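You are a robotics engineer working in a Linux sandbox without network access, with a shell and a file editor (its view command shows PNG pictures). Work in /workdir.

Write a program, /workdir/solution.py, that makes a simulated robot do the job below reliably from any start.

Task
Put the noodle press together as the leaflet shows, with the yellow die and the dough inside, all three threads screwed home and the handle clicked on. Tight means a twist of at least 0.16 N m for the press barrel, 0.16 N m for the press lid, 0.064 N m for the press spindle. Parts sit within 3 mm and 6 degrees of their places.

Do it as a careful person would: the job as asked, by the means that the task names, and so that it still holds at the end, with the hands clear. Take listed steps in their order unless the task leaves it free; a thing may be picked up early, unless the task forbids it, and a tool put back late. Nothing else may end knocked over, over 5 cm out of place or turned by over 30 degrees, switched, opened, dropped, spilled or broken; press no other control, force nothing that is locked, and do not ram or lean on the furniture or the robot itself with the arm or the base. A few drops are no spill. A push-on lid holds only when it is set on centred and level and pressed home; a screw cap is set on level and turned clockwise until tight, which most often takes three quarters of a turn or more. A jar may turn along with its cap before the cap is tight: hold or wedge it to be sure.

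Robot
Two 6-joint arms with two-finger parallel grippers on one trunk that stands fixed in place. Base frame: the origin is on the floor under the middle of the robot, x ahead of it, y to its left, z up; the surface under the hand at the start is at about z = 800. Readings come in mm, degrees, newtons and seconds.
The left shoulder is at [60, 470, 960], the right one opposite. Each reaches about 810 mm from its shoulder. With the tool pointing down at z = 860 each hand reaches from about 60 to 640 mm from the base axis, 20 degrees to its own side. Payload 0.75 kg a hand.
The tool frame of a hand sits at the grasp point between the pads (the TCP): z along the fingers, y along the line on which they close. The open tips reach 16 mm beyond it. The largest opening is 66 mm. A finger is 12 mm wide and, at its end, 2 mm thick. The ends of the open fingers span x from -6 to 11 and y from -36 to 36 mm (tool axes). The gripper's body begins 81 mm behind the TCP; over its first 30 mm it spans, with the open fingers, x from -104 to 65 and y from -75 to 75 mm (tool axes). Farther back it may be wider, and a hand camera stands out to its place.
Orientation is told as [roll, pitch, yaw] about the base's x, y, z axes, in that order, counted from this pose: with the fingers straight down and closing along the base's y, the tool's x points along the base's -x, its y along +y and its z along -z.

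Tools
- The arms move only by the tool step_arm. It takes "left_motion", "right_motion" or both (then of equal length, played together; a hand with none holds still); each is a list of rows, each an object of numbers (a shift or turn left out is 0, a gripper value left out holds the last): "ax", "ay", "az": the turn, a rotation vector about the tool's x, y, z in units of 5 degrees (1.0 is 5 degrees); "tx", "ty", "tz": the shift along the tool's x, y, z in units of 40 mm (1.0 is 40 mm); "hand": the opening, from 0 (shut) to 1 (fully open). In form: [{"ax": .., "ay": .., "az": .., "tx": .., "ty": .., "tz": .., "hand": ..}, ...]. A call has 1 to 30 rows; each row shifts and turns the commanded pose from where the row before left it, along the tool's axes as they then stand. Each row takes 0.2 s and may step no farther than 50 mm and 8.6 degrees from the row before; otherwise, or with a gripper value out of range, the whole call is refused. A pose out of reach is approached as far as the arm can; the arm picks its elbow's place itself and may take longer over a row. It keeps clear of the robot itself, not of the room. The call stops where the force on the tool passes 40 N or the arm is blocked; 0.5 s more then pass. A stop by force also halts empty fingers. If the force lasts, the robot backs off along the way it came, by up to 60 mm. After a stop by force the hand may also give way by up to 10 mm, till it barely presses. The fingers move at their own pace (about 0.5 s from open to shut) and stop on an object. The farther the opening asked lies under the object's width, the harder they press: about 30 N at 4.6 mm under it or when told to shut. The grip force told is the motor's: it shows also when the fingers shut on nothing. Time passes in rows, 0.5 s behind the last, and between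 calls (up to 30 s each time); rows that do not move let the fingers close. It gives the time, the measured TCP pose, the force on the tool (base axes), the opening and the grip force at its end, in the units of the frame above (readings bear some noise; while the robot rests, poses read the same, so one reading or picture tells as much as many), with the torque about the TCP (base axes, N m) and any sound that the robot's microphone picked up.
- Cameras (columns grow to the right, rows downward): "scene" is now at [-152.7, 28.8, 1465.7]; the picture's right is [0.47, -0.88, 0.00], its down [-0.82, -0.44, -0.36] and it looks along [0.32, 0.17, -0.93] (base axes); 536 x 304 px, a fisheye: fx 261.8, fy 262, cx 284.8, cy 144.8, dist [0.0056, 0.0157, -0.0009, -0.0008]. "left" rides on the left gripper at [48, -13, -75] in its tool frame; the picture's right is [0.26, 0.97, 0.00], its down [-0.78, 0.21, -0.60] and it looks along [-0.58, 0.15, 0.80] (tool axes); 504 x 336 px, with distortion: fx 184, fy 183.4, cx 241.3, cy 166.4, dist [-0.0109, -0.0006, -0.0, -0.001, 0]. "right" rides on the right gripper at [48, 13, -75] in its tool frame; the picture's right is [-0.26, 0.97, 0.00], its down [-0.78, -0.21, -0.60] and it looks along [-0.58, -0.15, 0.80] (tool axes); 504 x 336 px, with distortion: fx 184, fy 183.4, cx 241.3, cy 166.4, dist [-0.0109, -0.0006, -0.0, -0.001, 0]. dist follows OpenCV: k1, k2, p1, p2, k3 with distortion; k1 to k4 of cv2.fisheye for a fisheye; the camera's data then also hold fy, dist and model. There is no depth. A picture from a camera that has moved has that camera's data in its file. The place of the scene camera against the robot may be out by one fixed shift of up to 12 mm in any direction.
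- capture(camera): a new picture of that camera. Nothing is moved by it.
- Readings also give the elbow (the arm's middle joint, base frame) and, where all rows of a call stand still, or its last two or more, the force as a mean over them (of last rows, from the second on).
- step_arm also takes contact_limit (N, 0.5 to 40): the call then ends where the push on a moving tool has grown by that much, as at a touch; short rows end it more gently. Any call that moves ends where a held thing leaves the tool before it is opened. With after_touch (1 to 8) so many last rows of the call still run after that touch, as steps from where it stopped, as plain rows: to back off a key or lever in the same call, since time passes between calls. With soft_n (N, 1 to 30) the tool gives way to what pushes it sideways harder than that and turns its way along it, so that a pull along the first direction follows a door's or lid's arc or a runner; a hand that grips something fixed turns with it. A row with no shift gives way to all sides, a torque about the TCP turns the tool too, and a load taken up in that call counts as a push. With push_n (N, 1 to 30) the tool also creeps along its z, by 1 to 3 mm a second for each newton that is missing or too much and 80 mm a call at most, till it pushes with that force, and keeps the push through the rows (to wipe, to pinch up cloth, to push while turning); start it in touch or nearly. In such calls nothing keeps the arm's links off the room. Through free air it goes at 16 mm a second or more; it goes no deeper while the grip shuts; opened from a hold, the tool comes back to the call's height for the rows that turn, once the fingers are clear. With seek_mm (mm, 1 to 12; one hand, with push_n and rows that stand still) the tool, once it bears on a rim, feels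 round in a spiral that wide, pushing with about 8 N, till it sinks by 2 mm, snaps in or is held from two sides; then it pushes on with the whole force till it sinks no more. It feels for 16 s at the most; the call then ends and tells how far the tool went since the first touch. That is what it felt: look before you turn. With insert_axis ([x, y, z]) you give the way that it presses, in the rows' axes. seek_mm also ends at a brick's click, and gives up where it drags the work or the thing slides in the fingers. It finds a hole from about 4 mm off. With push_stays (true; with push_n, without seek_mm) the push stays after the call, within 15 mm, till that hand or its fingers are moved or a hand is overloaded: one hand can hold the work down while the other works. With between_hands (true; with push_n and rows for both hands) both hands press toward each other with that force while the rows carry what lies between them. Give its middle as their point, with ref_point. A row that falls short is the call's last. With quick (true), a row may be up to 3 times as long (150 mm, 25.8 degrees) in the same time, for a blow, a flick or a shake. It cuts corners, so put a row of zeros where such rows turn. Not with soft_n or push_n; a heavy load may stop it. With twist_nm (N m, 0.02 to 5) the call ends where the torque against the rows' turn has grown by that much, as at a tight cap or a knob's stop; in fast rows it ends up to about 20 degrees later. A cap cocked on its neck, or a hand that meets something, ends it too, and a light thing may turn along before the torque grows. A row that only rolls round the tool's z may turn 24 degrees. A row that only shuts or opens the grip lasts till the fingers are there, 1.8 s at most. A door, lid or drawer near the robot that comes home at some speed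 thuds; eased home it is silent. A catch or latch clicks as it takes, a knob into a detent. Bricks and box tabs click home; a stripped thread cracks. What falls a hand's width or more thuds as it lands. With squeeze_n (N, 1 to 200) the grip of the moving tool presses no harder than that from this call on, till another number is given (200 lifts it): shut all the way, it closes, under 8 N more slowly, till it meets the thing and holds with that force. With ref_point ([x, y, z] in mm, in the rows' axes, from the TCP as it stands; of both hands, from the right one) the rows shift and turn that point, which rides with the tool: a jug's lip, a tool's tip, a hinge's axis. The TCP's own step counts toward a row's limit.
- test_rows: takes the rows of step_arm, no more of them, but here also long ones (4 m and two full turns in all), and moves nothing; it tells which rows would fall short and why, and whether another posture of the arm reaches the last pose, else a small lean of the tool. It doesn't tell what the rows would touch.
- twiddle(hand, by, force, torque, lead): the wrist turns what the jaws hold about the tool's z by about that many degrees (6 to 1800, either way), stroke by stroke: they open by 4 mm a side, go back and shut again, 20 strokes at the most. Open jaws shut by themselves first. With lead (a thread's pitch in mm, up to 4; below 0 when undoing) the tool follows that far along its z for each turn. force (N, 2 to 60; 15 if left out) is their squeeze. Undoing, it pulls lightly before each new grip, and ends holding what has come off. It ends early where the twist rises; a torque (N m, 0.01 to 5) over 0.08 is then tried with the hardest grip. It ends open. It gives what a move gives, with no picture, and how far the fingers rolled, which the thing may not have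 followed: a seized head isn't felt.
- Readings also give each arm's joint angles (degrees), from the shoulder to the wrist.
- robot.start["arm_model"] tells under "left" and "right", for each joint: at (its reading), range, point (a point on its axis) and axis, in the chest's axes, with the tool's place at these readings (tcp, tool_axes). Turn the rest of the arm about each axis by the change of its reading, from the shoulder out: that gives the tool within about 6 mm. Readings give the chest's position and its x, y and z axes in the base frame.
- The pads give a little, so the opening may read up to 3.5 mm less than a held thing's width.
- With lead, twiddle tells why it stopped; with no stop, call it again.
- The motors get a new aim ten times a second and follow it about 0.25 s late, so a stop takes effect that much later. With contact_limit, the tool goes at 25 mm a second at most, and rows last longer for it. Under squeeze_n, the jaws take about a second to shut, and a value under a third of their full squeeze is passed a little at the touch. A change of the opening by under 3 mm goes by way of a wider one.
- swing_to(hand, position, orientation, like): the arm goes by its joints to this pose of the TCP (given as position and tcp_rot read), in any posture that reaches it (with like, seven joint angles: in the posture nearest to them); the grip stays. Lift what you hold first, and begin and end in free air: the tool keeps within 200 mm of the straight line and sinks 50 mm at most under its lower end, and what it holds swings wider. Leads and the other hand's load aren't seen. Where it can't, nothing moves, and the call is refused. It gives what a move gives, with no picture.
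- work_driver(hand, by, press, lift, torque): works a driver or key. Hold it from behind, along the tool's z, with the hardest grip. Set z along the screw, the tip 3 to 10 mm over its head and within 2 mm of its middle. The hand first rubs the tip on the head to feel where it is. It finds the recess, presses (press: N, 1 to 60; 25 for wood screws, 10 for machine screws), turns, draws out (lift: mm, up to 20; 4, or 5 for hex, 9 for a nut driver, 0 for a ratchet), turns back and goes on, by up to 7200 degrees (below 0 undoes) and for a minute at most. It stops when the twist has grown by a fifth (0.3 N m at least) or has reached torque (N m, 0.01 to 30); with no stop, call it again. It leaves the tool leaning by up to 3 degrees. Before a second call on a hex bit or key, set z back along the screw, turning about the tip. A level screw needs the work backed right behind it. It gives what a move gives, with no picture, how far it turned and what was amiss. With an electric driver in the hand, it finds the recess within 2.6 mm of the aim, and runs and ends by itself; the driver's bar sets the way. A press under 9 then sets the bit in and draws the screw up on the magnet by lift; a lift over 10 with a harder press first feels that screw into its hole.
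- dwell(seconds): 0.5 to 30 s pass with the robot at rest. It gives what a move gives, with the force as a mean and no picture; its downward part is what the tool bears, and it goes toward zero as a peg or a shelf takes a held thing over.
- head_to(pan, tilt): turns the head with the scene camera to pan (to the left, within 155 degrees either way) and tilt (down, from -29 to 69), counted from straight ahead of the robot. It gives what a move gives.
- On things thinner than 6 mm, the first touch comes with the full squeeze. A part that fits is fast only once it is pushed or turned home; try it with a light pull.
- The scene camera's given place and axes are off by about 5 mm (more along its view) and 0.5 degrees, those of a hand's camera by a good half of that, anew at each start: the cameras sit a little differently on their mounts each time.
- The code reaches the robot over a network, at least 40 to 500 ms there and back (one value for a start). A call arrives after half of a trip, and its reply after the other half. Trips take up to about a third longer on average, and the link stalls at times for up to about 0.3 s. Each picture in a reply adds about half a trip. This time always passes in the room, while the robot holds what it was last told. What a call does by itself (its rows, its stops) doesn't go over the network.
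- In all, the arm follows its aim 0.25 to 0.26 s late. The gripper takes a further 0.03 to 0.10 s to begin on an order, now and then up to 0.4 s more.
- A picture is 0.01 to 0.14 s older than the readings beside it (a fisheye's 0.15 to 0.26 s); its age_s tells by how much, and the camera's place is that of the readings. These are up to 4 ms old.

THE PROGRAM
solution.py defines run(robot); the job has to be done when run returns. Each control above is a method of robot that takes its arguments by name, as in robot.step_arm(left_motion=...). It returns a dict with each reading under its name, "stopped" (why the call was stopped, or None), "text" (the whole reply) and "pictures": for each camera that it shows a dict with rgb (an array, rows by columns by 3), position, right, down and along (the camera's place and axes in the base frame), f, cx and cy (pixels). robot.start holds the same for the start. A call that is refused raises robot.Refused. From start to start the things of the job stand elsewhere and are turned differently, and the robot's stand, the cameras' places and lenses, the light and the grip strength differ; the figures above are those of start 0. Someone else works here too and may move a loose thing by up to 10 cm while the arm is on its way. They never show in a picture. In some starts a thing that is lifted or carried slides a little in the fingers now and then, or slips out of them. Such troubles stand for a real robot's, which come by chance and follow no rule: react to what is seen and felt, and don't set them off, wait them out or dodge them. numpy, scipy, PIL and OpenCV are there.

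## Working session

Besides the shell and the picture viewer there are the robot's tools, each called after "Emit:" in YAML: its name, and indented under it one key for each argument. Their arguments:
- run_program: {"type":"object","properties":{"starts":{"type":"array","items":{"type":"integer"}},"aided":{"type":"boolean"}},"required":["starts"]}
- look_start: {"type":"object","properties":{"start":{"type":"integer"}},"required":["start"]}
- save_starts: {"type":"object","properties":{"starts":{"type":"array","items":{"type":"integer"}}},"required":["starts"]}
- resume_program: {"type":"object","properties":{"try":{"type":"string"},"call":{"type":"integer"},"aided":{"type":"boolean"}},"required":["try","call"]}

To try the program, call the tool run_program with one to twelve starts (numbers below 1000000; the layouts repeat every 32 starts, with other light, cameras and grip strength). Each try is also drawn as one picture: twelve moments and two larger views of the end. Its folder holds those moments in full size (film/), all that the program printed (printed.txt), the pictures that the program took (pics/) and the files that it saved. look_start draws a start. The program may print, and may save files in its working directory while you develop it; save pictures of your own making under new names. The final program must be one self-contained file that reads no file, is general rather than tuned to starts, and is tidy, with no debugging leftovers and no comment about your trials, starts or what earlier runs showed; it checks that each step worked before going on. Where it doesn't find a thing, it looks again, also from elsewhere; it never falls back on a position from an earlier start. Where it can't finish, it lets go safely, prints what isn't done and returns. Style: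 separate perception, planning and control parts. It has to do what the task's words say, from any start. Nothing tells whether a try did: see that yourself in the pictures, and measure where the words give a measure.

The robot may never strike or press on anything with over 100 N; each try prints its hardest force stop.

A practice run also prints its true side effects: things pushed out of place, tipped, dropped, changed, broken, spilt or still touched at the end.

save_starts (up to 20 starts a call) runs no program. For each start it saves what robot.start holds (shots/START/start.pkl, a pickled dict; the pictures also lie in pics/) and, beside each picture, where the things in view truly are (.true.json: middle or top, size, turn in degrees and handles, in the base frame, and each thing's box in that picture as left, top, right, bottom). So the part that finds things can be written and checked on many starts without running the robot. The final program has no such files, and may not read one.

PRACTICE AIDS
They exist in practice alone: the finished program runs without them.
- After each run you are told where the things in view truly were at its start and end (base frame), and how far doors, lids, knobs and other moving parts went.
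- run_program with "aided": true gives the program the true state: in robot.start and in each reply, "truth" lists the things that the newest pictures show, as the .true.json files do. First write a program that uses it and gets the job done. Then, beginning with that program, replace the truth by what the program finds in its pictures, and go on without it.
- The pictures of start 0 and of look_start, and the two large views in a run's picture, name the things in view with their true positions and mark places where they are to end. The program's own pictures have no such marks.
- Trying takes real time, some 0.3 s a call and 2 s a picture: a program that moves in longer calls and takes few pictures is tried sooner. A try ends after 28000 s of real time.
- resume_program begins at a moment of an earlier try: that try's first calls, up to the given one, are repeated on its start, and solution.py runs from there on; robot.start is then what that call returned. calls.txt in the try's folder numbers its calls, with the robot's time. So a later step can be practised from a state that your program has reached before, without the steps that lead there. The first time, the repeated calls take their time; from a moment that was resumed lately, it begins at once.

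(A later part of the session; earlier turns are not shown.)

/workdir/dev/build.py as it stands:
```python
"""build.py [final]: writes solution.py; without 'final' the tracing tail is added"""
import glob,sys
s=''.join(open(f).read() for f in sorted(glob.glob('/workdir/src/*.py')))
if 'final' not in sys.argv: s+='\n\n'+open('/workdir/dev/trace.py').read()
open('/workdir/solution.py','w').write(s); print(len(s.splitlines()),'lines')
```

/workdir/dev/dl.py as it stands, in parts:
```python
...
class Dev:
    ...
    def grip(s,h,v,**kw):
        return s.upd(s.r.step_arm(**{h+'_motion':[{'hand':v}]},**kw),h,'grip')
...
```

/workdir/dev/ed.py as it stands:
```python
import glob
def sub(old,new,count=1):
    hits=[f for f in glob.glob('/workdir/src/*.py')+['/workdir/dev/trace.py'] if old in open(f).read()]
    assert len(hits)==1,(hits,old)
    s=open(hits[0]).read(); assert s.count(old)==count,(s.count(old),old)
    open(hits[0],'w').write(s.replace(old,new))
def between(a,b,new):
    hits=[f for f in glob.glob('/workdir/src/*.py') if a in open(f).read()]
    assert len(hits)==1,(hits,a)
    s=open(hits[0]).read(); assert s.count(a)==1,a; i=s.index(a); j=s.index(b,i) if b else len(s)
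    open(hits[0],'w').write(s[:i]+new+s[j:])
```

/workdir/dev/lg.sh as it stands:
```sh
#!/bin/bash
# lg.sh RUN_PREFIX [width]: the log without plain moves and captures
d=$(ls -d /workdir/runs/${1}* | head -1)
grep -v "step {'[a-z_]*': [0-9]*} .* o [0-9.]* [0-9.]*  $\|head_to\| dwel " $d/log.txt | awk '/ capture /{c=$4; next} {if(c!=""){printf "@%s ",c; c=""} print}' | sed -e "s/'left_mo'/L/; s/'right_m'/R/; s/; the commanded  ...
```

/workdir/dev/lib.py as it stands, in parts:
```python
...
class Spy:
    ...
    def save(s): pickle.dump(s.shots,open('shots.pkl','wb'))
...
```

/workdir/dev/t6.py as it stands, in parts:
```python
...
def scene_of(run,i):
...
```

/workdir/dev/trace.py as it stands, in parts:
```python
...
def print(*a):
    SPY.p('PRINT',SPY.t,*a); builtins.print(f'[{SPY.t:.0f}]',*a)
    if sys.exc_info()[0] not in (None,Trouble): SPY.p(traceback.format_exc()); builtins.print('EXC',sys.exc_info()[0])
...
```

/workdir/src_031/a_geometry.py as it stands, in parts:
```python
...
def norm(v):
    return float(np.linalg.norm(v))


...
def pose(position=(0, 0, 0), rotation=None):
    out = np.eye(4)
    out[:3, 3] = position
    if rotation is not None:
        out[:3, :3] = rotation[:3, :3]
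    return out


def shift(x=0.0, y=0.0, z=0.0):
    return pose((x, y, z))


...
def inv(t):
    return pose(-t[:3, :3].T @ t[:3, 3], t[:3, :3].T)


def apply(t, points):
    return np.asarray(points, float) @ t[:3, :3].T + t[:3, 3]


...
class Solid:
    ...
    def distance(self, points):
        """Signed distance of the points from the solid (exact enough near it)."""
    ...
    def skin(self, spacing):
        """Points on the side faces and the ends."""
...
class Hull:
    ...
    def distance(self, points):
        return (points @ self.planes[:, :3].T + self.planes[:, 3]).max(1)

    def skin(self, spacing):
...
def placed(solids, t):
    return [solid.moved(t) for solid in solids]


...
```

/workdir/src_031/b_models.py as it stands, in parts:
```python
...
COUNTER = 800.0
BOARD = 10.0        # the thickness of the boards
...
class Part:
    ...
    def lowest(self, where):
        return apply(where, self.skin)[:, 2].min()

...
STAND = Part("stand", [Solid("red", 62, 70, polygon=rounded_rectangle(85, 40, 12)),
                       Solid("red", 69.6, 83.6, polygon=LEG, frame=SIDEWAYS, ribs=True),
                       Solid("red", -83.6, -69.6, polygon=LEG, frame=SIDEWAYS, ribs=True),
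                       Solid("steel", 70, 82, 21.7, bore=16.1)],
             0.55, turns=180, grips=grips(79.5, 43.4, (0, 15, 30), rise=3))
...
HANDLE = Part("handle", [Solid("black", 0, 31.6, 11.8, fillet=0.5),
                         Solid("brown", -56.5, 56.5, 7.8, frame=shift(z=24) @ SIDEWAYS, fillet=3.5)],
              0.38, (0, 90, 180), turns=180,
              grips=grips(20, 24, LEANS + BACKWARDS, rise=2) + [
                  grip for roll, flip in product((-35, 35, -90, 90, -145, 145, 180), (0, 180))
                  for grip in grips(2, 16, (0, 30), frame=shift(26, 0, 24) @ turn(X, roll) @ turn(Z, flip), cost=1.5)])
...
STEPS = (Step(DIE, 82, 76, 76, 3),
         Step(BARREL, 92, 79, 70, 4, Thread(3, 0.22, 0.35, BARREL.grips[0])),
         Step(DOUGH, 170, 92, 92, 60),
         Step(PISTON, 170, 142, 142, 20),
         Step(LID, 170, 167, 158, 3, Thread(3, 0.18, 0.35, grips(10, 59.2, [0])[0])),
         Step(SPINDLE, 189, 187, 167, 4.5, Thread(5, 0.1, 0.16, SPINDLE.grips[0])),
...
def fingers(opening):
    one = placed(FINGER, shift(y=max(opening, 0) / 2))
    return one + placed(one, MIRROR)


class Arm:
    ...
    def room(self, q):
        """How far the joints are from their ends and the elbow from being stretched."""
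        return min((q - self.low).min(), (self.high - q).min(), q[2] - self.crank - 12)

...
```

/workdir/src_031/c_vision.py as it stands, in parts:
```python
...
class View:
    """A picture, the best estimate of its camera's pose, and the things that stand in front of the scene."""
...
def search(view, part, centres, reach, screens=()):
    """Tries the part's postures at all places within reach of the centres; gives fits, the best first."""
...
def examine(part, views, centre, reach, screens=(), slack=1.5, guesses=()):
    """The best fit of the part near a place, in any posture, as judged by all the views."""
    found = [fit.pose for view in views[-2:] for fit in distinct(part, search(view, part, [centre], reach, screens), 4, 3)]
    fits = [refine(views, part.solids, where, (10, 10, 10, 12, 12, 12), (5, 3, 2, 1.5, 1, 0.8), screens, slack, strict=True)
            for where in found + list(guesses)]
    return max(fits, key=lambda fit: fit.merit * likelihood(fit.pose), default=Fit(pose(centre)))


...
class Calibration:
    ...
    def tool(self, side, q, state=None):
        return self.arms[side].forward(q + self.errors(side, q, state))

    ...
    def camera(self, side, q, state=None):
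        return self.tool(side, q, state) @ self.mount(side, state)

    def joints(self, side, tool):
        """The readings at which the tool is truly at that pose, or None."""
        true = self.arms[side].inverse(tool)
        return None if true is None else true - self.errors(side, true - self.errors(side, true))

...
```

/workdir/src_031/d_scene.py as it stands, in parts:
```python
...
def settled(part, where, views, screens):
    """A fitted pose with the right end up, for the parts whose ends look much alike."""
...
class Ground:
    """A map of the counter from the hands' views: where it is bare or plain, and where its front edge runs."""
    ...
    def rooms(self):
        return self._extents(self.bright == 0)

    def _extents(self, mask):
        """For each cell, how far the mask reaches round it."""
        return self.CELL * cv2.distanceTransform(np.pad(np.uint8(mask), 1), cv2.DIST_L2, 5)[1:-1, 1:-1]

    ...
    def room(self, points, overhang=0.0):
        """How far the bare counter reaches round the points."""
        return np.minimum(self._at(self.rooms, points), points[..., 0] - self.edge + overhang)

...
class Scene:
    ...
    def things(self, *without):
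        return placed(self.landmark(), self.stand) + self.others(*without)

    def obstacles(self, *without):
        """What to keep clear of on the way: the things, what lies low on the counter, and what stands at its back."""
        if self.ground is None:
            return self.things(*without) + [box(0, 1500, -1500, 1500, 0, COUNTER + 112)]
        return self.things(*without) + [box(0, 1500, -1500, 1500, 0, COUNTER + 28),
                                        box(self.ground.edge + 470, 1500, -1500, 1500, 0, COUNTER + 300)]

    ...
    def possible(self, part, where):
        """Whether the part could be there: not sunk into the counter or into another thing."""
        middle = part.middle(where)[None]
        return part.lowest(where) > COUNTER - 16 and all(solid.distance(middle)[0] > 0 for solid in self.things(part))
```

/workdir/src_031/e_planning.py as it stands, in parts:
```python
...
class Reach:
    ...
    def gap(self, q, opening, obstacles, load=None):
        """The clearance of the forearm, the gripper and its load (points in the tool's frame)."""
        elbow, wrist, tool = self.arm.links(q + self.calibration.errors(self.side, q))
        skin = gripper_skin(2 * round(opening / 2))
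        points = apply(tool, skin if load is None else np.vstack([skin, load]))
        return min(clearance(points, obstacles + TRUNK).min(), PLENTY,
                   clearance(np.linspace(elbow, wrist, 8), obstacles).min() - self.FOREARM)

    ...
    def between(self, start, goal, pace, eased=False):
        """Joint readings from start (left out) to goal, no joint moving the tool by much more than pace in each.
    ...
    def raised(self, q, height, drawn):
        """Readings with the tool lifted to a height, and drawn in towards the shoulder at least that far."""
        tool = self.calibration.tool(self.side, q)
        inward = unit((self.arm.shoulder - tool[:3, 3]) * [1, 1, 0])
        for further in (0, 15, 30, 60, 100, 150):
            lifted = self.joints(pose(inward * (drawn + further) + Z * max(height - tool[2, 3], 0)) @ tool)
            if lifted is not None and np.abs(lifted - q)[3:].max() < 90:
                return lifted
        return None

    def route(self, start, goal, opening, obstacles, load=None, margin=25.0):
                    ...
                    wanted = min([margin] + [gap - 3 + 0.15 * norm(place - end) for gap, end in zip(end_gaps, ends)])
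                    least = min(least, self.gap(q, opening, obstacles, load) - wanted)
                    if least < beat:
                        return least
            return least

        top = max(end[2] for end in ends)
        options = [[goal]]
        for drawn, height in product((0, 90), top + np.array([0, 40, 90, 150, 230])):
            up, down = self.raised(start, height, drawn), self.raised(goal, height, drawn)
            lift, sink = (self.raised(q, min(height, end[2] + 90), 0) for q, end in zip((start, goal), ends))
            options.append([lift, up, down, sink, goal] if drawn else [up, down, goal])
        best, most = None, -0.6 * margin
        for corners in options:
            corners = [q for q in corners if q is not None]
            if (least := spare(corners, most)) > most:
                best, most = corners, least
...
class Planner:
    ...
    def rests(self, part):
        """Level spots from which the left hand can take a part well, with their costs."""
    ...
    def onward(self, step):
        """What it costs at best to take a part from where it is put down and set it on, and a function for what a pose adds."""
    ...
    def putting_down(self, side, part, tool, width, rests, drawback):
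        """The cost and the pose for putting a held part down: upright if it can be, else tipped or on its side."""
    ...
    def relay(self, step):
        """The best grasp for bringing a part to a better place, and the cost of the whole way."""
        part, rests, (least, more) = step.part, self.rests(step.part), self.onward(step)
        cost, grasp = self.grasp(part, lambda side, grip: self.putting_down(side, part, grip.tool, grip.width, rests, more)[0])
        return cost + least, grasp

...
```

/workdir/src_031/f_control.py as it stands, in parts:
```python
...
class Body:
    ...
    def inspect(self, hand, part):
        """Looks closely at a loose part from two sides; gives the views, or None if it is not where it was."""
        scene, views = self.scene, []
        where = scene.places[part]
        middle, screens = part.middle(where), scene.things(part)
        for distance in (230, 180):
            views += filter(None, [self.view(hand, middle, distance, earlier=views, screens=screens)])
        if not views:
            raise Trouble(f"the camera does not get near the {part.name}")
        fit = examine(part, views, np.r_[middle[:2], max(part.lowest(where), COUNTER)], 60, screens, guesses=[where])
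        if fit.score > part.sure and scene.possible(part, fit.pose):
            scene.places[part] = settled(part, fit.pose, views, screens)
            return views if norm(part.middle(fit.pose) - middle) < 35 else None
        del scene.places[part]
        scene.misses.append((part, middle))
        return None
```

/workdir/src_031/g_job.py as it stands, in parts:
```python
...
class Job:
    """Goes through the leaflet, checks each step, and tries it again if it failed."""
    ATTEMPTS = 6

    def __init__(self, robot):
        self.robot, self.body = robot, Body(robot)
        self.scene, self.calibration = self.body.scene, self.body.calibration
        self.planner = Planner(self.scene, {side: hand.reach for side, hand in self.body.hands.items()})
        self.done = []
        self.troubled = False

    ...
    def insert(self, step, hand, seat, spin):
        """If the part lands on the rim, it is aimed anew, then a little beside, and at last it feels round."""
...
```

```bash
cd /workdir; dev/lg.sh 031_start30 200 | grep -i 'dragging' | cut -c1-140; W=170 dev/s 031_start30 '> carry_out dough' '> carry_out piston' 14| grep -v 'refine pick\|^lowest'; grep -n "" runs/031_start30/log.txt | sed -n '/> carry_out dough/,/examine dough/p' | grep '#' | grep -v contact | cut -c1-170 | tail -22; cd dev;  OMP_NUM_THREADS=1 python3 sh.py 031_start30 26 27 37 38 raw
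```

```text
dragging now 12.12 by [-27.5 12.5 0] 9.66 right w43.4 lean30 tool-tilt30 hd61 across0.08 cpu0.7
dragging now 10.02 stay 
dragging now 10.02 stay 
dragging now 10.02 by [-2.5 57.5 0] 4.00 left w43.4 lean15 tool-tilt15 hd9 across0.11 cpu0.9
dragging now 3.82 stay 
dragging now 3.82 by [2.5 -97.5 0] 12.32 left w43.4 lean15 tool-tilt15 hd6 across0.08 cpu1.2
dragging now 12.66 stay 
dragging now 12.66 stay cpu0.5
dragging now 12.68 by [-12.5 92.5 0] 3.97 left w51.2 lean30 tool-tilt30 hd11 across0.06 cpu0.8
dragging now 3.55 stay 
dragging now 3.61 by [7.5 77.5 0] 1.53 left w51.2 lean0 tool-tilt0 hd0 across0.02 cpu1.2
dragging now 1.50 stay 
dragging now 1.50 stay 
dragging now 1.50 stay 
dragging now 1.51 stay 
dragging now 1.51 stay 
dragging now 1.51 stay 
> carry_out dough t=982.3
dragging now 12.68 by [-12.5 92.5 0] 3.97 left w51.2 lean30 tool-tilt30 hd11 across0.06
@159 find_press s0.79 sh0.66 d[-0.5 0.6 0.3 0.1 -0.3 0.2]
approach True [1.9 -0.2 1 0.3 0.3 0.1] 
@160 find_press s0.76 sh0.65 d[-1.8 0.3 0.1 0 -0.1 -0.5]
dragging now 3.55 stay 
@162 examine dough r60 s0.87 [531.4 237 833.4] t1 T[532 234 835] t0 y7 z10
direct 0.64 left w41 lean15 tool-tilt15 hd-30
approach True [-2.7 0.5 -1.4 -0.1 -0.8 0.1] 
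@164 refit_held dough s0.64 sh0.91 d[1 0.4 0.2 0.1 -2.2 -0.1] [527.6 238.7 878.8] t1 T[528 235 880] t1 y7 z55 
> set_on dough t=1042.5
@165 refit_held dough s0.62 sh0.91 d[-0.3 0.1 -0.2 -0.1 1.3 -0.1] [430.6 118.8 1030.6] t2 T[430 115 1031] t3 y-28 z205 
666:  #498 984.9 step {'left_mo': 1} [450.1, 28.1, 971.1] [-6.3, 5.7, 70.2] F [-3.8, 5.5, -0.7] T [-0.07, -0.05, -0.01] o 66.1 0.0  
668:  #499 990.5 step {'left_mo': 22} [409.8, 19.6, 971.5] [-3.7, -28.2, 15.8] F [-0.3, -0.6, 0.6] T [0.07, 0.01, 0.04] o 66.1 0.0  
669:  #500 capture left 159
671:  #501 992.1 step {'left_mo': 2} [420.2, 22.7, 961.8] [-3.4, -28.1, 16.8] F [-3.8, 4.4, -1.6] T [0.1, 0.03, 0.06] o 66.1 0.0  
672:  #502 993.5 step {'left_mo': 4} [437.4, 23.1, 932.3] [-4.0, -28.4, 16.7] F [-0.3, 0.6, 1.4] T [0.06, 0.05, 0.04] o 66.1 0.2  
677:  #506 999.1 step {'left_mo': 1} [448.5, 27.9, 905.2] [-3.7, -28.0, 16.6] F [-0.3, -1.0, 6.3] T [0.17, 0.12, 0.09] o 51.0 32.9  
678:  #507 1002.4 step {'left_mo': 13} [419.8, 101.1, 905.1] [-4.4, -28.1, 14.0] F [5.0, -14.1, -3.7] T [0.38, 0.13, 0.01] o 51.0 32.9  
679:  #508 1004.0 step {'left_mo': 5} [427.1, 116.1, 904.9] [-4.9, -27.6, 14.3] F [0.0, -12.7, -3.6] T [0.37, 0.13, 0.16] o 50.7 31.8  
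680:  #509 1005.3 step {'left_mo': 3} [427.6, 116.0, 904.6] [-4.9, -27.5, 13.9] F [-13.9, -2.9, 5.7] T [0.15, 0.05, 0.07] o 50.7 31.4  
681:  #510 1006.5 step {'left_mo': 3} [428.2, 115.7, 904.4] [-4.9, -27.2, 13.7] F [-18.2, -0.3, 8.3] T [0.25, 0.05, 0.24] o 50.7 31.7  
682:  #511 1008.8 step {'left_mo': 8} [427.5, 115.4, 904.7] [-4.3, -27.8, 17.8] F [-1.6, 3.8, -0.9] T [-0.63, -0.1, -0.29] o 50.4 31.1  
683:  #512 1009.8 step {'left_mo': 1} [427.9, 116.4, 905.4] [-4.0, -28.1, 17.8] F [-3.3, 3.0, 0.4] T [-0.06, -0.05, -0.03] o 65.5 0.0  
684:  #513 1011.5 step {'left_mo': 4} [407.1, 114.0, 944.9] [-4.1, -28.3, 17.3] F [0.6, -0.2, -2.1] T [-0.05, -0.05, -0.03] o 65.5 0.0  
685:  #514 capture left 160
689:  #515 1020.7 step {'left_mo': 30} [475.9, 207.7, 968.3] [-2.7, -12.7, 38.5] F [1.4, -0.5, 1.1] T [-0.01, 0.07, 0.02] o 65.5 0.0  
690:  #516 capture left 161
691:  #517 1025.0 step {'left_mo': 12} [522.8, 290.5, 916.9] [-31.2, 6.9, 17.1] F [-0.1, -0.1, 0.2] T [0.01, 0.06, -0.04] o 65.5 0.0  
692:  #518 capture left 162
```

View /workdir/runs/031_start30/film.png

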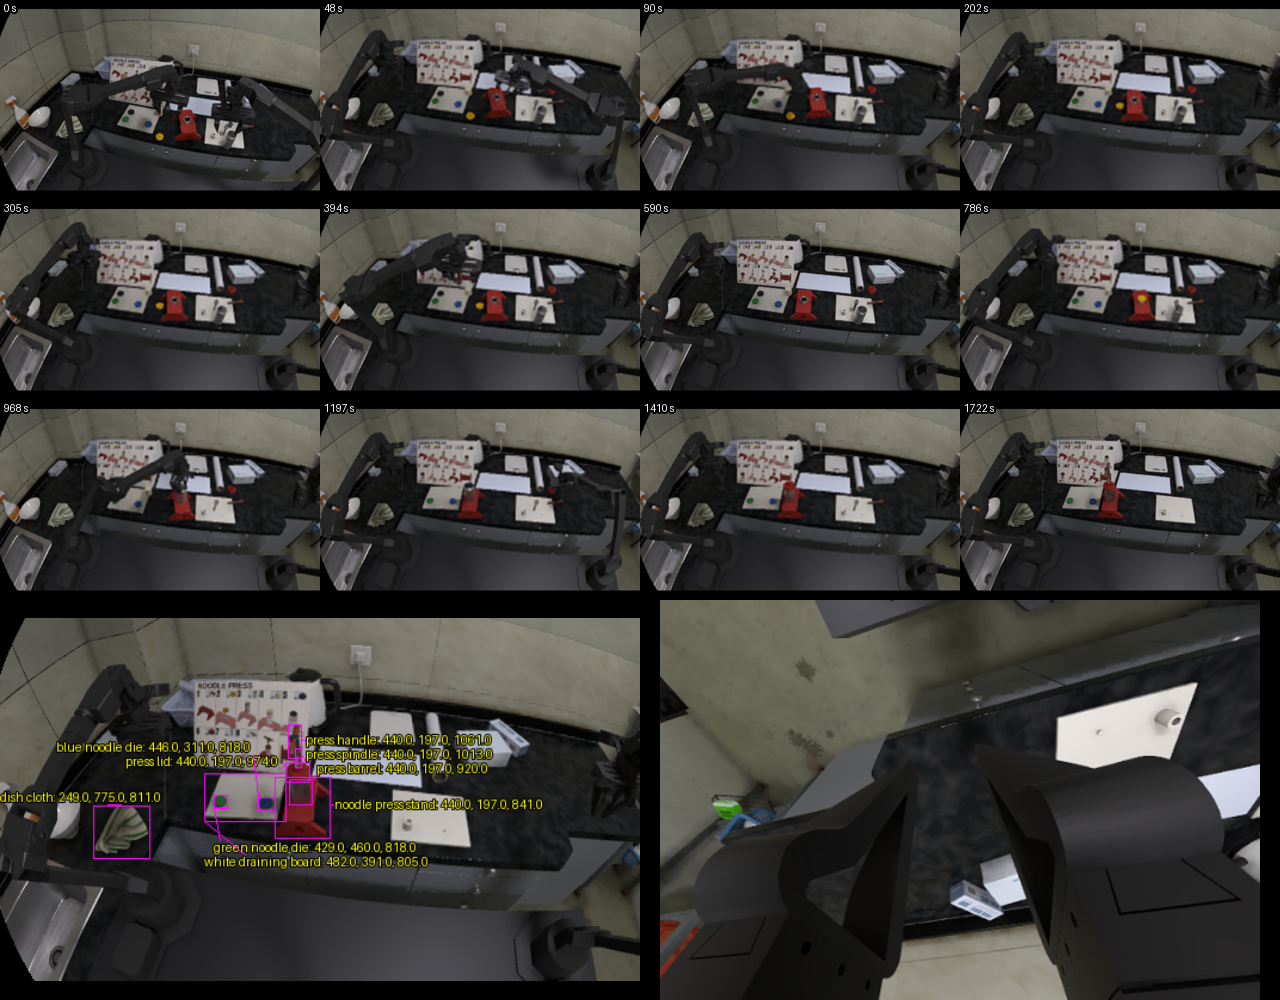

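View /workdir/dev/m.png

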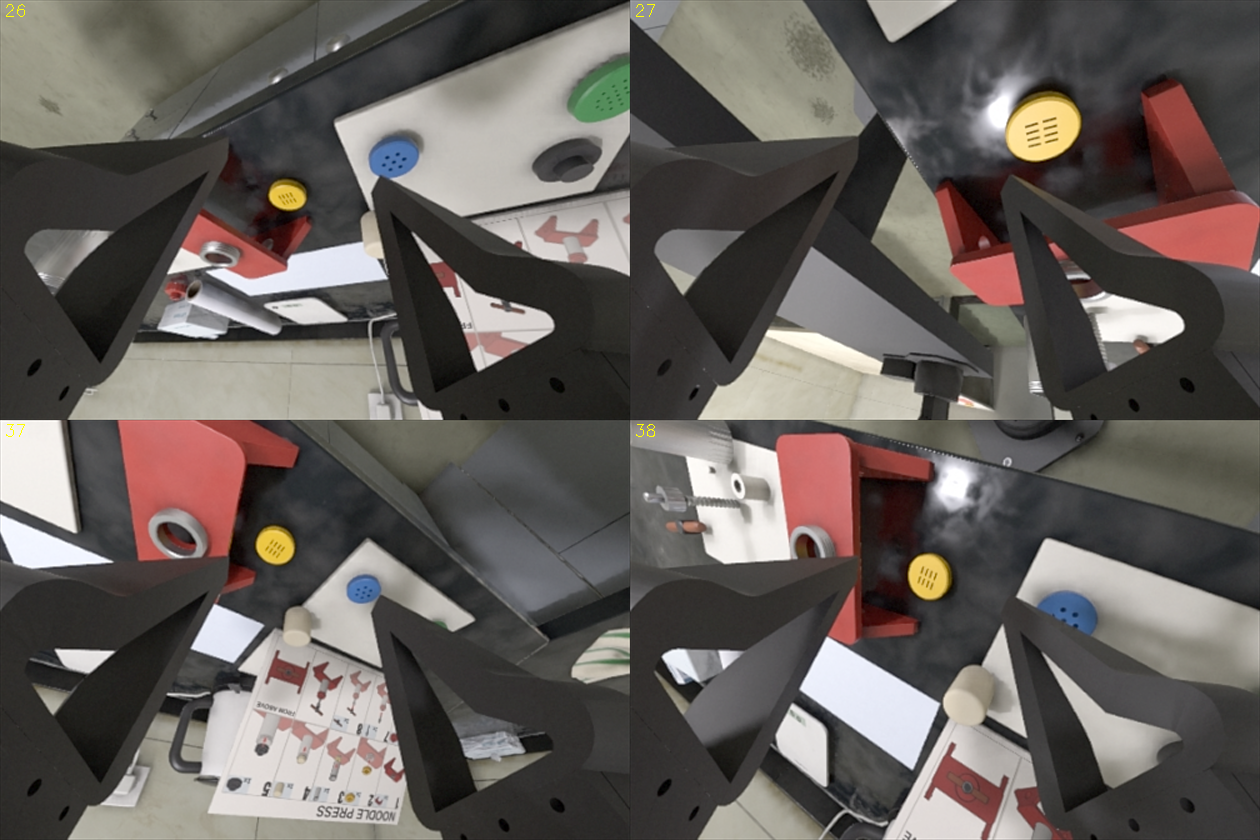

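```bash
cd /workdir/dev; cat gm.py; grep -n "cal.pkl" trace.py | cut -c1-400
```

```text
"""gm.py RUN shot ...: ground maps -> m.png"""
from t6 import *
ims=[]
for run in sys.argv[1:]:
    sc,pl,S=scene_of(run,-1); g=sc.ground; g.plains=g._extents(g.plain)
    im=np.zeros(g.bright.shape+(3,),np.uint8); im[g.bright>0]=(110,110,110); im[g.plains>0,1]+=50; im[g.plains>22,2]=255
    im=cv2.resize(im,None,fx=2,fy=2,interpolation=cv2.INTER_NEAREST)
    P=lambda p:(int((p[1]-g.YS[0])/2),int((p[0]-g.XS[0])/2))
    for c,s in pl.rests(HANDLE): cv2.circle(im,P(s),4,(255,255,0),-1)
    for n,w in sc.places.items(): cv2.circle(im,P(w[:3,3]),8,(255,0,0),1)
    cv2.circle(im,P(sc.stand[:3,3]),20,(255,0,0),2)
    for y in(470,-470): cv2.circle(im,P([60,y]),300,(255,255,255),1)
    ims.append(np.ascontiguousarray(im[::-1,::-1]))
from PIL import Image
ims+= [ims[0]*0]*(len(ims)%2)
Image.fromarray(np.vstack([np.hstack(ims[k:k+2]) for k in range(0,len(ims),2)])).save('m.png')
102:            c=SPY.job.calibration; pickle.dump(dict(state=c.state,cov=c.covariance,mounts=c.mounts,truth=SPY.truth,start={k:v for k,v in robot.start.items() if k!='pictures'},ground=SPY.job.scene.ground and SPY.job.scene.ground.__dict__),open('cal.pkl','wb'))
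```

```bash
cd /workdir/dev; cat > t7.py <<'E'
from t6 import *
from PIL import Image
def draw(g,sc):
    im=np.zeros(g.bright.shape+(3,),np.uint8); im[g.bright>0]=(150,150,150); im[g.plain,2]+=90
    im=cv2.resize(im,None,fx=2,fy=2,interpolation=cv2.INTER_NEAREST)
    P=lambda p:(int((p[1]-g.YS[0])/2),int((p[0]-g.XS[0])/2))
    for p in apply(sc.stand,STAND.skin[STAND.skin[:,2]<1]): cv2.circle(im,P(p),1,(255,0,0),-1)
    return np.ascontiguousarray(im[::-1,::-1])
run='031_start30'
sc,pl,S=scene_of(run,-1); ims=[draw(sc.ground,sc)]; cal=sc.calibration
def G_(a,b):
    sc,_,_=scene_of(run,b+1)
    vs=[View(s['pic'],cal.camera(s['cam'],s['q']),placed(fingers(s['opening']),cal.tool(s['cam'],s['q']))) for s in S[a:b+1] if 'q' in s]
    return draw(Ground(vs,sc.things(),sc.stand),sc)
ims+=[G_(0,20),G_(28,36),G_(117,125)]
Image.fromarray(np.vstack([np.hstack(ims[k:k+2]) for k in range(0,len(ims),2)])).save('m.png')
E
OMP_NUM_THREADS=1 python3 t7.py
```

```text
(no output)
```

View /workdir/dev/m.png

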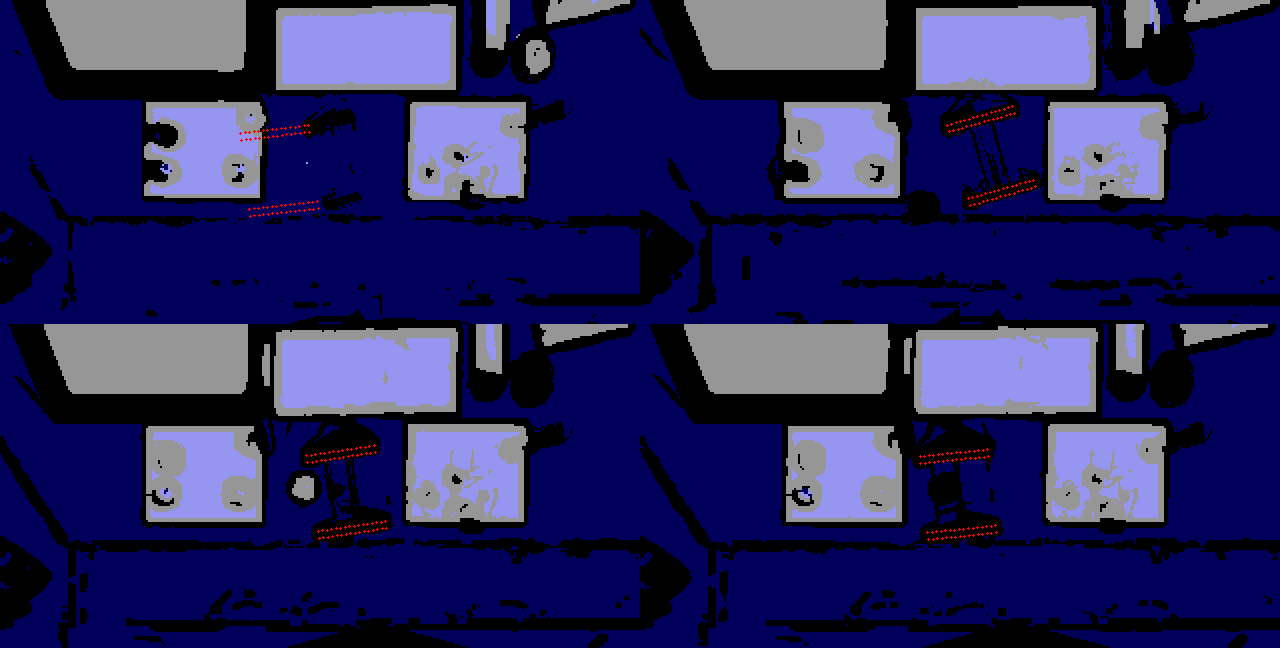

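```bash
cd /workdir; for s in 24 31; do W=170 dev/s 031_start$s '> carry_out handle' 'zzz' 45 | grep -v 'refine pick\|^lowest'; echo; done
```

```text
> carry_out handle t=1085.7
@126 examine handle r60 s0.62 [309.5 -196.2 816.1] t1 T[309 -195 816] t0 y-95 z0
direct 8.76 left w24 lean40 tool-tilt40 hd-95
relay 4.33 left w24 lean50 tool-tilt50 hd-95
approach True [0.2 -1.1 -0.2 -0.1 -0.1 -0] 
@128 refit_held handle s0.61 sh0.92 d[0.9 -0.5 -0.1 -1.4 -0.1 0.2] [304.6 -195.5 859.1] t1 T[307 -193 859] t1 y-95 z43 
> put_down 
resting_place [444 296 825.8] t0
route NO ROUTE
PRINT 1152 handle: there is no way for the arm
> carry_out handle t=1162.9
> set_on handle t=1162.9
> put_down 
resting_place [444 296 825.8] t0
route NO ROUTE
PRINT 1162.9 handle: there is no way for the arm
> carry_out handle t=1174.4
> set_on handle t=1174.4
> put_down 
resting_place [444 296 825.8] t0
route NO ROUTE
PRINT 1174.4 handle: there is no way for the arm
> carry_out handle t=1184.3
> set_on handle t=1184.3
> put_down 
resting_place [444 296 825.8] t0
route NO ROUTE
PRINT 1184.3 handle: there is no way for the arm
> carry_out handle t=1195.1
> set_on handle t=1195.1
> put_down 
resting_place [444 296 825.8] t0
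@129 refit_held handle s0.41 sh0.91 d[1.1 0.3 -0.2 0.7 -2.5 -2.5] [440.8 295.1 850.2] t2 T[436 300 850] t2 y103 z33
lower 0.2 (to -26) miss[-1.3 -1.4] touch[442.8 294.6 832.8] 
PRINT 1228 handle: it cannot be set on the way it is held
> carry_out handle t=1232.6
@131 examine handle r60 s0.80 [441 297.4 823.4] t1 T[438 300 826] t0 y105 z10
direct 2.41 left w24 lean0 tool-tilt0 hd-137
approach True [0.2 -0.9 1.4 0.3 0.3 0.1] 
@133 refit_held handle s0.74 sh0.91 d[0.3 0.4 1.2 0.4 0.4 -0.2] [443.4 295.6 877] t1 T[440 299 878] t1 y105 z62 
> set_on handle t=1272

> carry_out handle t=935.6
@107 examine handle r60 s0.78 [335.4 -143 823.4] t1 T[335 -142 826] t0 y-57 z10
direct 7.74 left w24 lean30 tool-tilt30 hd-58
relay 3.47 left w24 lean30 tool-tilt30 hd-58
approach True [-1.1 -0.3 -0.8 0.1 0.2 0.1] 
@109 refit_held handle s0.66 sh0.90 d[0.3 0.2 0.5 0.8 -0.2 0.1] [328.2 -143 866.7] t1 T[333 -140 869] t1 y-57 z52 
> put_down 
resting_place [384 260 815.8] t0
route NO ROUTE
PRINT 1009.6 handle: there is no way for the arm
> carry_out handle t=1019.9
> set_on handle t=1019.9
@110 refit_held handle s0.61 sh0.88 d[-0.7 0 0.4 0.9 0.4 -0] [230.5 170.1 1117.8] t1 T[229 172 1117] t2 y3 z301 
find_large stand s0.50 [352.6 92.1 806.6] y3
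find_press s0.69 sh0.66 d[2 -0.9 2.9 -0.2 -0.9 -0.2]
sight rel[-119.1 83.7 301] t0.9
@111 refit_held handle s0.62 sh0.89 d[0.1 0 -0.2 -0.9 -0.1 0.2] [353.6 90.2 1091.3] t0 T[353 93 1092] t1 y3 z276 
find_press s0.76 sh0.13 d[0.3 -1.1 -1.3 -0.1 -0.5 -0.1]
sight rel[0 -0.8 275.5] t0.5 
@112 refit_held handle s0.63 sh0.88 d[0.1 -0.1 0 0 0 -0.2] [354.2 91.5 1085.4] t1 T[354 94 1086] t1 y3 z269 
find_press s0.79 sh0.13 d[0.4 0.8 -0.4 0.2 -0.7 -0.7]
sight rel[1.4 -0.3 269.4] t0.4 
lower 245.2 (to 242) miss[-2.2 0.1] touch[355.9 91.4 1067.5] 
@113 refit_held handle s0.57 sh0.85 d[-1.5 -0.2 1 0.5 1.3 0.5] [352 91.7 1061.9] t1 T[353 95 1062] t1 y3 z245 
find_press s0.86 sh0.12 d[-0.2 -0.7 -0.4 -0.3 -0.4 -0.7]
sight rel[-1.2 0.1 245.9] t1.1 
@114 find_press s0.80 sh0.24 d[-1.2 0.6 3.7 0.1 -0.7 0.3]
find_on_press handle s0.75 sh0.96 [1.4 0.3 243.8] t1.1 T[353 94 1062] t0 y3 z246 
> click handle t=1046.9
@115 find_press s0.81 sh0.49 d[-0.6 1.4 1 0.5 -0.4 -0.3]
@116 find_press s0.83 sh0.52 d[0.1 0.2 1.1 0.4 -0.1 0.2]
find_on_press handle s0.81 sh0.94 [-0.9 -0.3 242.8] t2.3 T[353 94 1061] t0 y3 z245 
PRINT 1067.3 The press is put together.
END t 1067.3 190.699008994
```

```bash
cd /workdir/dev; cat > t7.py <<'E'
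from t6 import *
for run,i,spot in(('031_start24',128,(444,296,825.8)),('031_start31',109,(384,260,815.8))):
    sc,pl,S=scene_of(run,i); s=S[i]; r=pl.reaches['left']; cal=sc.calibration
    print(s.keys()); q=s['q']; tool=cal.tool('left',q)
    sc.places.pop(HANDLE,None)
    held=s.get('held'); print(type(held))
    st=STEPS[-1]
    _,pl0,S0=scene_of(run,i-2); pl0.scene.places[HANDLE]=S[i-1]['places']['handle']; c,g=pl0.relay(st)
    held=inv(g.grip.tool); skin=apply(held,HANDLE.skin[::3])
    c,w=pl.putting_down('left',HANDLE,g.grip.tool,24,pl.rests(HANDLE),pl.onward(st)[1])
    goal=r.joints(shift(z=30)@w@g.grip.tool); obs=sc.obstacles()
    print(q.round(),goal.round(),w[:3,3],'gaps',r.gap(q,24,obs,skin),r.gap(goal,24,obs,skin))
    top=max(tool[2,3],cal.tool('left',goal)[2,3])
    for drawn,height in product((0,90,180),top+np.array([0,90,150,230,300])):
        up,down=r.raised(q,height,drawn),r.raised(goal,height,drawn)
        ends=[tool[:3,3],cal.tool('left',goal)[:3,3]]
        lift,sink=(r.raised(a,min(height,e[2]+90),0) for a,e in zip((q,goal),ends))
        cs=[c for c in ([lift,up,down,sink,goal] if drawn else [up,down,goal]) if c is not None]
        print(drawn,round(height),up is not None and cal.tool('left',up)[:3,3].round(),down is not None,[round(min(r.gap(x,24,obs,skin) for x in r.between(a,b,25))) for a,b in zip([q]+cs,cs)])
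E
OMP_NUM_THREADS=1 python3 t7.py
```

```text
dict_keys(['n', 'cam', 'pic', 'truth', 'fits', 'camera', 'q', 'opening', 'tool', 'load', 'places', 'fitted', 'fast', 'stand'])
<class 'NoneType'>
[ 62.  55.  50.  42.  40. -59.] [ 38.  48.  66. -30. 109. 143.] [444. 296. 810.] gaps 15.496249540579356 12.000016081549461
0 873 [ 305. -188.  873.] True [15, -83, 12]
0 963 [ 305. -188.  963.] True [38, -8, 12]
0 1023 [ 300. -174. 1023.] True [38, -6, 12]
0 1103 [ 284. -132. 1103.] False [37, -8]
0 1173 [ 271.  -94. 1173.] False [37, -4]
90 873 [ 274. -104.  873.] True [15, 3, -80, 16, 12]
90 963 [ 274. -104.  963.] True [38, 17, -16, 40, 12]
90 1023 [ 274. -104. 1023.] True [38, 40, -18, 40, 12]
90 1103 [ 274. -104. 1103.] False [38, 40, -4, 12]
90 1173 [ 274. -104. 1173.] False [38, 40, 4, 12]
180 873 [243. -19. 873.] True [15, 0, -71, 15, 12]
180 963 [243. -19. 963.] True [38, 16, -9, 40, 12]
180 1023 [ 243.  -19. 1023.] True [38, 23, -3, 40, 12]
180 1103 [ 243.  -19. 1103.] False [38, 40, -9, 12]
180 1173 [ 243.  -19. 1173.] False [38, 40, -7, 12]
dict_keys(['n', 'cam', 'pic', 'truth', 'fits', 'camera', 'q', 'opening', 'tool', 'load', 'places', 'fitted', 'fast', 'stand'])
<class 'NoneType'>
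[66. 52. 45. -3. 56.  4.] [ 37.  34.  84.  -9.  92. 154.] [384. 260. 800.] gaps 24.13971393389295 2.000020515819301
0 884 [ 328. -141.  884.] True [24, -18, 2]
0 974 [ 328. -141.  974.] True [39, -4, 2]
0 1034 [ 316. -113. 1034.] True [40, -5, 2]
0 1114 [ 288.  -49. 1114.] False [40, -10]
0 1184 [ 268.   -4. 1184.] False [40, -9]
90 884 [292. -59. 884.] True [24, 16, -18, 24, 2]
90 974 [292. -59. 974.] True [39, 40, -9, 40, 2]
90 1034 [ 292.  -59. 1034.] True [39, 40, -5, 40, 2]
90 1114 [ 292.  -59. 1114.] False [39, 40, -7, 2]
90 1184 [ 268.   -4. 1184.] False [39, 40, -6, 2]
180 884 [256.  24. 884.] True [24, 13, -7, 24, 2]
180 974 [256.  24. 974.] True [39, 34, -1, 40, 2]
180 1034 [ 256.   24. 1034.] True [39, 40, 10, 40, 2]
180 1114 [ 256.   24. 1114.] False [39, 40, -7, 2]
180 1184 [ 256.   24. 1184.] False [39, 40, -5, 2]
```

```bash
cd /workdir; python3 - <<'E'
import sys; sys.path.insert(0,'/workdir/dev')
from ed import *
sub("""        \"\"\"Readings with the tool lifted to a height, and drawn in towards the shoulder at least that far.\"\"\"""",
"""        \"\"\"Readings with the tool lifted to a height and drawn in at least that far; it tilts if the wrist comes to its end.\"\"\"""")
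sub("""            lifted = self.joints(pose(inward * (drawn + further) + Z * max(height - tool[2, 3], 0)) @ tool)
            if lifted is not None and np.abs(lifted - q)[3:].max() < 90:
                return lifted
""","""            lifted = self.calibration.joints(self.side, pose(inward * (drawn + further) + Z * max(height - tool[2, 3], 0)) @ tool)
            if lifted is not None and np.abs(lifted - q)[3:].max() < 90:
                lifted[3:] = lifted.clip(self.arm.low + 3, self.arm.high - 3)[3:]
                if self.arm.room(lifted) > 2:
                    return lifted
""")
sub("top + np.array([0, 40, 90, 150, 230])","top + np.array([0, 40, 90, 150, 230, 320])")
sub("""        return self._extents(self.bright == 0)
""","""        return self._extents(self.bright == 0) - self._extents(self.bright)
""")
sub('''"""How far the bare counter reaches round the points."""''','''"""How far the bare counter reaches round the points; below zero on a board or over the edge."""''')
sub('''        """Whether the part could be there: not sunk into the counter or into another thing."""
        middle = part.middle(where)[None]
        return part.lowest(where) > COUNTER - 16 and all(solid.distance(middle)[0] > 0 for solid in self.things(part))''',
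'''        """Whether the part could be there: not sunk into the counter or into another thing, and not in the air."""
        middle, height = part.middle(where)[None], part.lowest(where) - COUNTER
        on_stand = (np.abs(apply(inv(self.stand), middle)[0, :2]) < [90, 48]).all()
        return -16 < height < (300 if on_stand else 38) and all(solid.distance(middle)[0] > 0 for solid in self.things(part))''')
sub('''        fit = examine(part, views, np.r_[middle[:2], max(part.lowest(where), COUNTER)], 60, screens, guesses=[where])
        if fit.score > part.sure and scene.possible(part, fit.pose):
            scene.places[part] = settled(part, fit.pose, views, screens)
            return views if norm(part.middle(fit.pose) - middle) < 35 else None
''','''        for level, reach in ((max(part.lowest(where), COUNTER), 60), (COUNTER + BOARD / 2, 110)):
            fit = examine(part, views, np.r_[middle[:2], level], reach, screens, guesses=[where])
            if fit.score > part.sure and scene.possible(part, fit.pose):
                scene.places[part] = settled(part, fit.pose, views, screens)
                return views if norm(part.middle(fit.pose) - middle) < 35 else None
''')
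sub("ATTEMPTS = 6","ATTEMPTS = 9")
E
python3 dev/build.py; cd dev; OMP_NUM_THREADS=1 python3 t7.py | grep '^[0-9]* 1[01]'; cd ..; W=170 dev/s 031_start14 '> set_on handle' 'zzz' 70 | grep -v 'refine pick\|^lowest\|^find_press'
```

```text
2584 lines
0 1023 [ 300. -174. 1023.] True [38, 5, 12]
0 1103 [ 284. -132. 1103.] True [37, 28, 12]
0 1173 [ 271.  -94. 1173.] True [37, 40, 12]
90 1023 [ 274. -104. 1023.] True [38, 40, -18, 40, 12]
90 1103 [ 274. -104. 1103.] True [38, 40, -7, 40, 12]
90 1173 [ 274. -104. 1173.] True [38, 40, 40, 40, 12]
180 1023 [ 243.  -19. 1023.] True [38, 23, -3, 40, 12]
180 1103 [ 243.  -19. 1103.] True [38, 40, 17, 40, 12]
180 1173 [ 243.  -19. 1173.] True [38, 40, 4, 40, 12]
0 1034 [ 316. -113. 1034.] True [40, -5, 2]
0 1114 [ 288.  -49. 1114.] True [40, 16, 2]
0 1184 [ 268.   -4. 1184.] True [40, 40, 2]
90 1034 [ 292.  -59. 1034.] True [39, 40, -5, 40, 2]
90 1114 [ 292.  -59. 1114.] True [39, 40, 3, 40, 2]
90 1184 [ 268.   -4. 1184.] True [39, 40, 40, 40, 2]
180 1034 [ 256.   24. 1034.] True [39, 40, 10, 40, 2]
180 1114 [ 256.   24. 1114.] True [39, 40, 20, 40, 2]
180 1184 [ 256.   24. 1184.] True [39, 40, 40, 40, 2]
> set_on handle t=1068.7
@123 refit_held handle s0.79 sh0.88 d[0 0.3 0.2 0.6 0 0.1] [402.2 118.5 1099.6] t1 T[403 118 1101] t1 y-95 z284 
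sight rel[-0.6 3.5 283] t0.3 
@124 refit_held handle s0.78 sh0.88 d[-0.4 0.2 0.4 0.5 0.4 0.1] [405.3 117.8 1087.3] t2 T[406 117 1088] t1 y-95 z271 
sight rel[0 -0.4 270.8] t1.2 
lower 257.2 (to 242) miss[-0.8 1.9] touch[404.1 116.7 1077.2] 
@125 refit_held handle s0.75 sh0.88 d[-0.4 0.2 0.5 0.5 0.3 0.1] [403 118.8 1074.3] t1 T[404 118 1075] t2 y-96 z258 
sight rel[1.3 1.6 258.3] t1.2 
lower 258.5 (to 242) miss[-0.1 1.6] touch[404.3 117.1 1077.3] 
@126 refit_held handle s0.71 sh0.92 d[-0.2 0.2 0.2 0.4 0.2 0] [404.1 118.3 1074.8] t1 T[405 118 1075] t2 y-95 z258 
sight rel[0.8 0.9 259.2] t1.1 
lower 259.1 (to 242) miss[-0.1 3.4] touch[406.4 119.8 1077.1] 
@127 refit_held handle s0.70 sh0.94 d[-0.1 0.2 0.1 0.4 0.1 -0] [404.4 122.4 1075] t1 T[405 122 1075] t2 y-95 z258 
sight rel[6 0.9 259.4] t0.9 
lower 258.7 (to 242) miss[-1.5 2] touch[404.9 113.6 1077.4] 
@128 refit_held handle s0.68 sh0.94 d[0 0 -0.1 -0.2 0 0] [402.7 115.5 1074.9] t1 T[403 115 1075] t3 y-95 z258 
sight rel[-2.4 1.4 258.7] t0.9 
lower 261.1 (to 242) miss[-1.3 3.9] touch[401.8 119.6 1077.5] 
@129 refit_held handle s0.71 sh0.92 d[0.1 -0.2 -0.1 -0.4 -0.1 -0] [400.7 120.6 1077.7] t1 T[401 120 1078] t3 y-95 z261 
sight rel[4.5 3.9 261.9] t1.4 
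lower 260.5 (to 242) miss[-0.1 1.3] touch[407.4 115.9 1078.2] 
@130 refit_held handle s0.68 sh0.93 d[0 0 0 0 0 0] [406.9 117.3 1076.6] t1 T[408 117 1077] t2 y-96 z260 
sight rel[-0.4 -2.3 260.6] t0.8 
@131 refit_held handle s0.70 sh0.93 d[0.3 0 0.2 0.2 -0.6 -0.3] [395.4 111.3 1074.3] t1 T[396 111 1074] t2 y-96 z257 
sight rel[-6.5 7.9 258.2] t0.8
lower 258.4 (to 242) miss[-1.2 3.1] touch[403.8 117.8 1076.7] 
@132 refit_held handle s0.71 sh0.92 d[0 0.1 -0.1 0.2 0 -0] [402.8 119.7 1074.5] t1 T[404 120 1075] t2 y-95 z258 
sight rel[3 1.8 259] t1.3 
PRINT 1157.9 handle: it does not go on
> carry_out handle t=1161.1
> set_on handle t=1161.1
@133 refit_held handle s0.72 sh0.89 d[-0.9 -0.2 1.2 0.3 1 0.2] [440.6 179.9 1116.1] t1 T[442 180 1115] t1 y-94 z299 
sight rel[66.2 -31.1 301] t1.5
@134 refit_held handle s0.73 sh0.92 d[0.6 0.1 -0.9 -0.3 -0.8 -0.2] [402.2 115.6 1092.8] t1 T[403 115 1092] t3 y-97 z274 
sight rel[-1.9 2.4 276.8] t1.6
@135 refit_held handle s0.69 sh0.93 d[0.2 0.2 -0.3 0.4 -0.2 -0] [407 118.6 1080.4] t1 T[408 118 1081] t2 y-95 z263 
sight rel[1.4 -1.6 264.5] t0.9
lower 258.5 (to 242) miss[-1.6 1.2] touch[404.2 116 1076.6] 
@136 refit_held handle s0.67 sh0.95 d[0.2 -0.1 -0.1 -0.3 -0.2 0] [402.9 118.4 1074.3] t1 T[404 118 1075] t2 y-95 z258 
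sight rel[1.5 1.6 258.8] t1.3 
lower 258.7 (to 242) miss[-0.9 0.7] touch[404.1 115.5 1076.9] 
@137 refit_held handle s0.68 sh0.94 d[-0.3 0.1 0.2 0.2 0.3 0] [403.2 117.3 1074.7] t1 T[404 117 1075] t2 y-95 z258 
sight rel[-0.4 1.4 258.6] t0.4
lower 258.6 (to 242) miss[-1.2 2.1] touch[404.6 119.5 1076.9] 
@138 refit_held handle s0.70 sh0.94 d[0 0.1 -0.1 0.2 0 -0] [403.4 121.3 1074.6] t1 T[404 121 1075] t1 y-95 z258 
sight rel[4 1.9 259] t0.6 
lower 258.8 (to 242) miss[0.2 2.2] touch[405.8 114 1077.1] 
@139 refit_held handle s0.66 sh0.94 d[0.1 0.1 0 0.1 0 0] [404.3 116.6 1074.8] t0 T[405 116 1075] t2 y-95 z258 
sight rel[-1.5 0.1 258.7] t0.1
lower 258.3 (to 242) miss[0.1 3.8] touch[403.4 119 1076.8] 
@140 refit_held handle s0.70 sh0.94 d[0.2 -0.1 -0.2 -0.3 -0.1 -0] [402.1 121.2 1074.3] t1 T[403 121 1075] t2 y-95 z258 
```

```bash
cd /workdir; cat > dev/pk.py <<'E'
import re,glob,sys,numpy as np,collections
pk=collections.defaultdict(list)
for d in sorted(sum((glob.glob(f'/workdir/runs/{r}_*') for r in sys.argv[1:]),[])):
    cur=None; seq=[]; out=collections.defaultdict(list)
    for l in open(d+'/log.txt'):
        m=re.search(r'> set_on (\w+)',l)
        if m: cur=m[1]
        if '> carry_out' in l or 'put_down' in l: cur=None
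        m=re.search(r'lower ([\d.]+) .*miss\[(\S+) (\S+)\]',l)
        if m and cur: out[cur].append([float(x) for x in m.groups()])
        m=re.search(r'sight.* rel\[(\S+) (\S+) (\S+)\]',l)
        if m and cur and out[cur] and len(out[cur][-1])==3: out[cur][-1]+=[float(x) for x in m.groups()]
    for k,v in out.items(): pk[k].append((d.split('/')[-1],v))
for k,v in pk.items():
    print(k,sorted(len(x) for _,x in v))
    pairs=np.array([a[1:3]+b[1:3] for _,x in v for a,b in zip(x,x[1:])])
    if len(pairs)>3: print('  rms',np.sqrt((pairs[:,2:]**2).sum(1).mean()).round(2),'rms diff',np.sqrt(((pairs[:,2:]-pairs[:,:2])**2).sum(1).mean()).round(2),'half',np.sqrt(((pairs[:,2:]-.6*pairs[:,:2])**2).sum(1).mean()).round(2))
for n,x in pk['handle']:
    print(n,' '.join(f"{p[0]:.0f}:{np.hypot(*p[1:3]):.1f}/{np.hypot(*p[3:5]) if len(p)>3 else -1:.1f}" for p in x))
E
python3 dev/pk.py 028 030 031
```

```text
die [0, 0, 0, 0, 0, 0, 0, 0, 0, 0, 1, 1, 1, 1, 1, 1, 1, 1]
barrel [0, 0, 0, 0, 0, 0, 0, 0, 0, 0, 0, 0, 1, 1, 1, 1, 1, 1, 1, 1]
handle [0, 1, 1, 1, 1, 1, 1, 1, 1, 1, 1, 1, 1, 2, 3, 3, 4]
  rms 2.85 rms diff 2.15 half 1.87
lid [0, 0, 1, 1, 1, 1, 1, 1, 1, 1, 1, 2, 2, 2]
piston [1, 1, 1, 1, 1, 1, 1, 1, 1, 1, 1, 2, 2]
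spindle [1, 1, 1, 1, 1, 1, 1, 1, 1, 1, 1, 1, 2, 2, 2, 2, 2, 2, 2]
  rms 1.36 rms diff 1.48 half 1.16
dough [1, 1, 1, 1, 1, 1, 1, 1, 1, 1, 1, 1, 1, 1]
028_start15 
030_start1 255:2.6/-1.0 243:0.8/-1.0
030_start19 256:4.0/-1.0 258:5.2/-1.0 258:3.0/-1.0 256:1.9/-1.0
030_start21 245:0.9/-1.0
030_start26 247:1.9/-1.0
030_start28 247:1.3/-1.0
030_start29 256:1.7/-1.0 257:1.7/-1.0 260:2.6/-1.0
031_start12 258:1.6/-1.0
031_start14 259:2.2/-1.0 258:3.8/-1.0 259:0.7/-1.0
031_start19 244:0.8/-1.0
031_start20 244:0.7/-1.0
031_start23 245:1.0/-1.0
031_start25 245:1.2/-1.0
031_start27 244:1.1/-1.0
031_start29 257:1.0/-1.0
031_start30 246:1.4/-1.0
031_start5 243:1.3/-1.0
```

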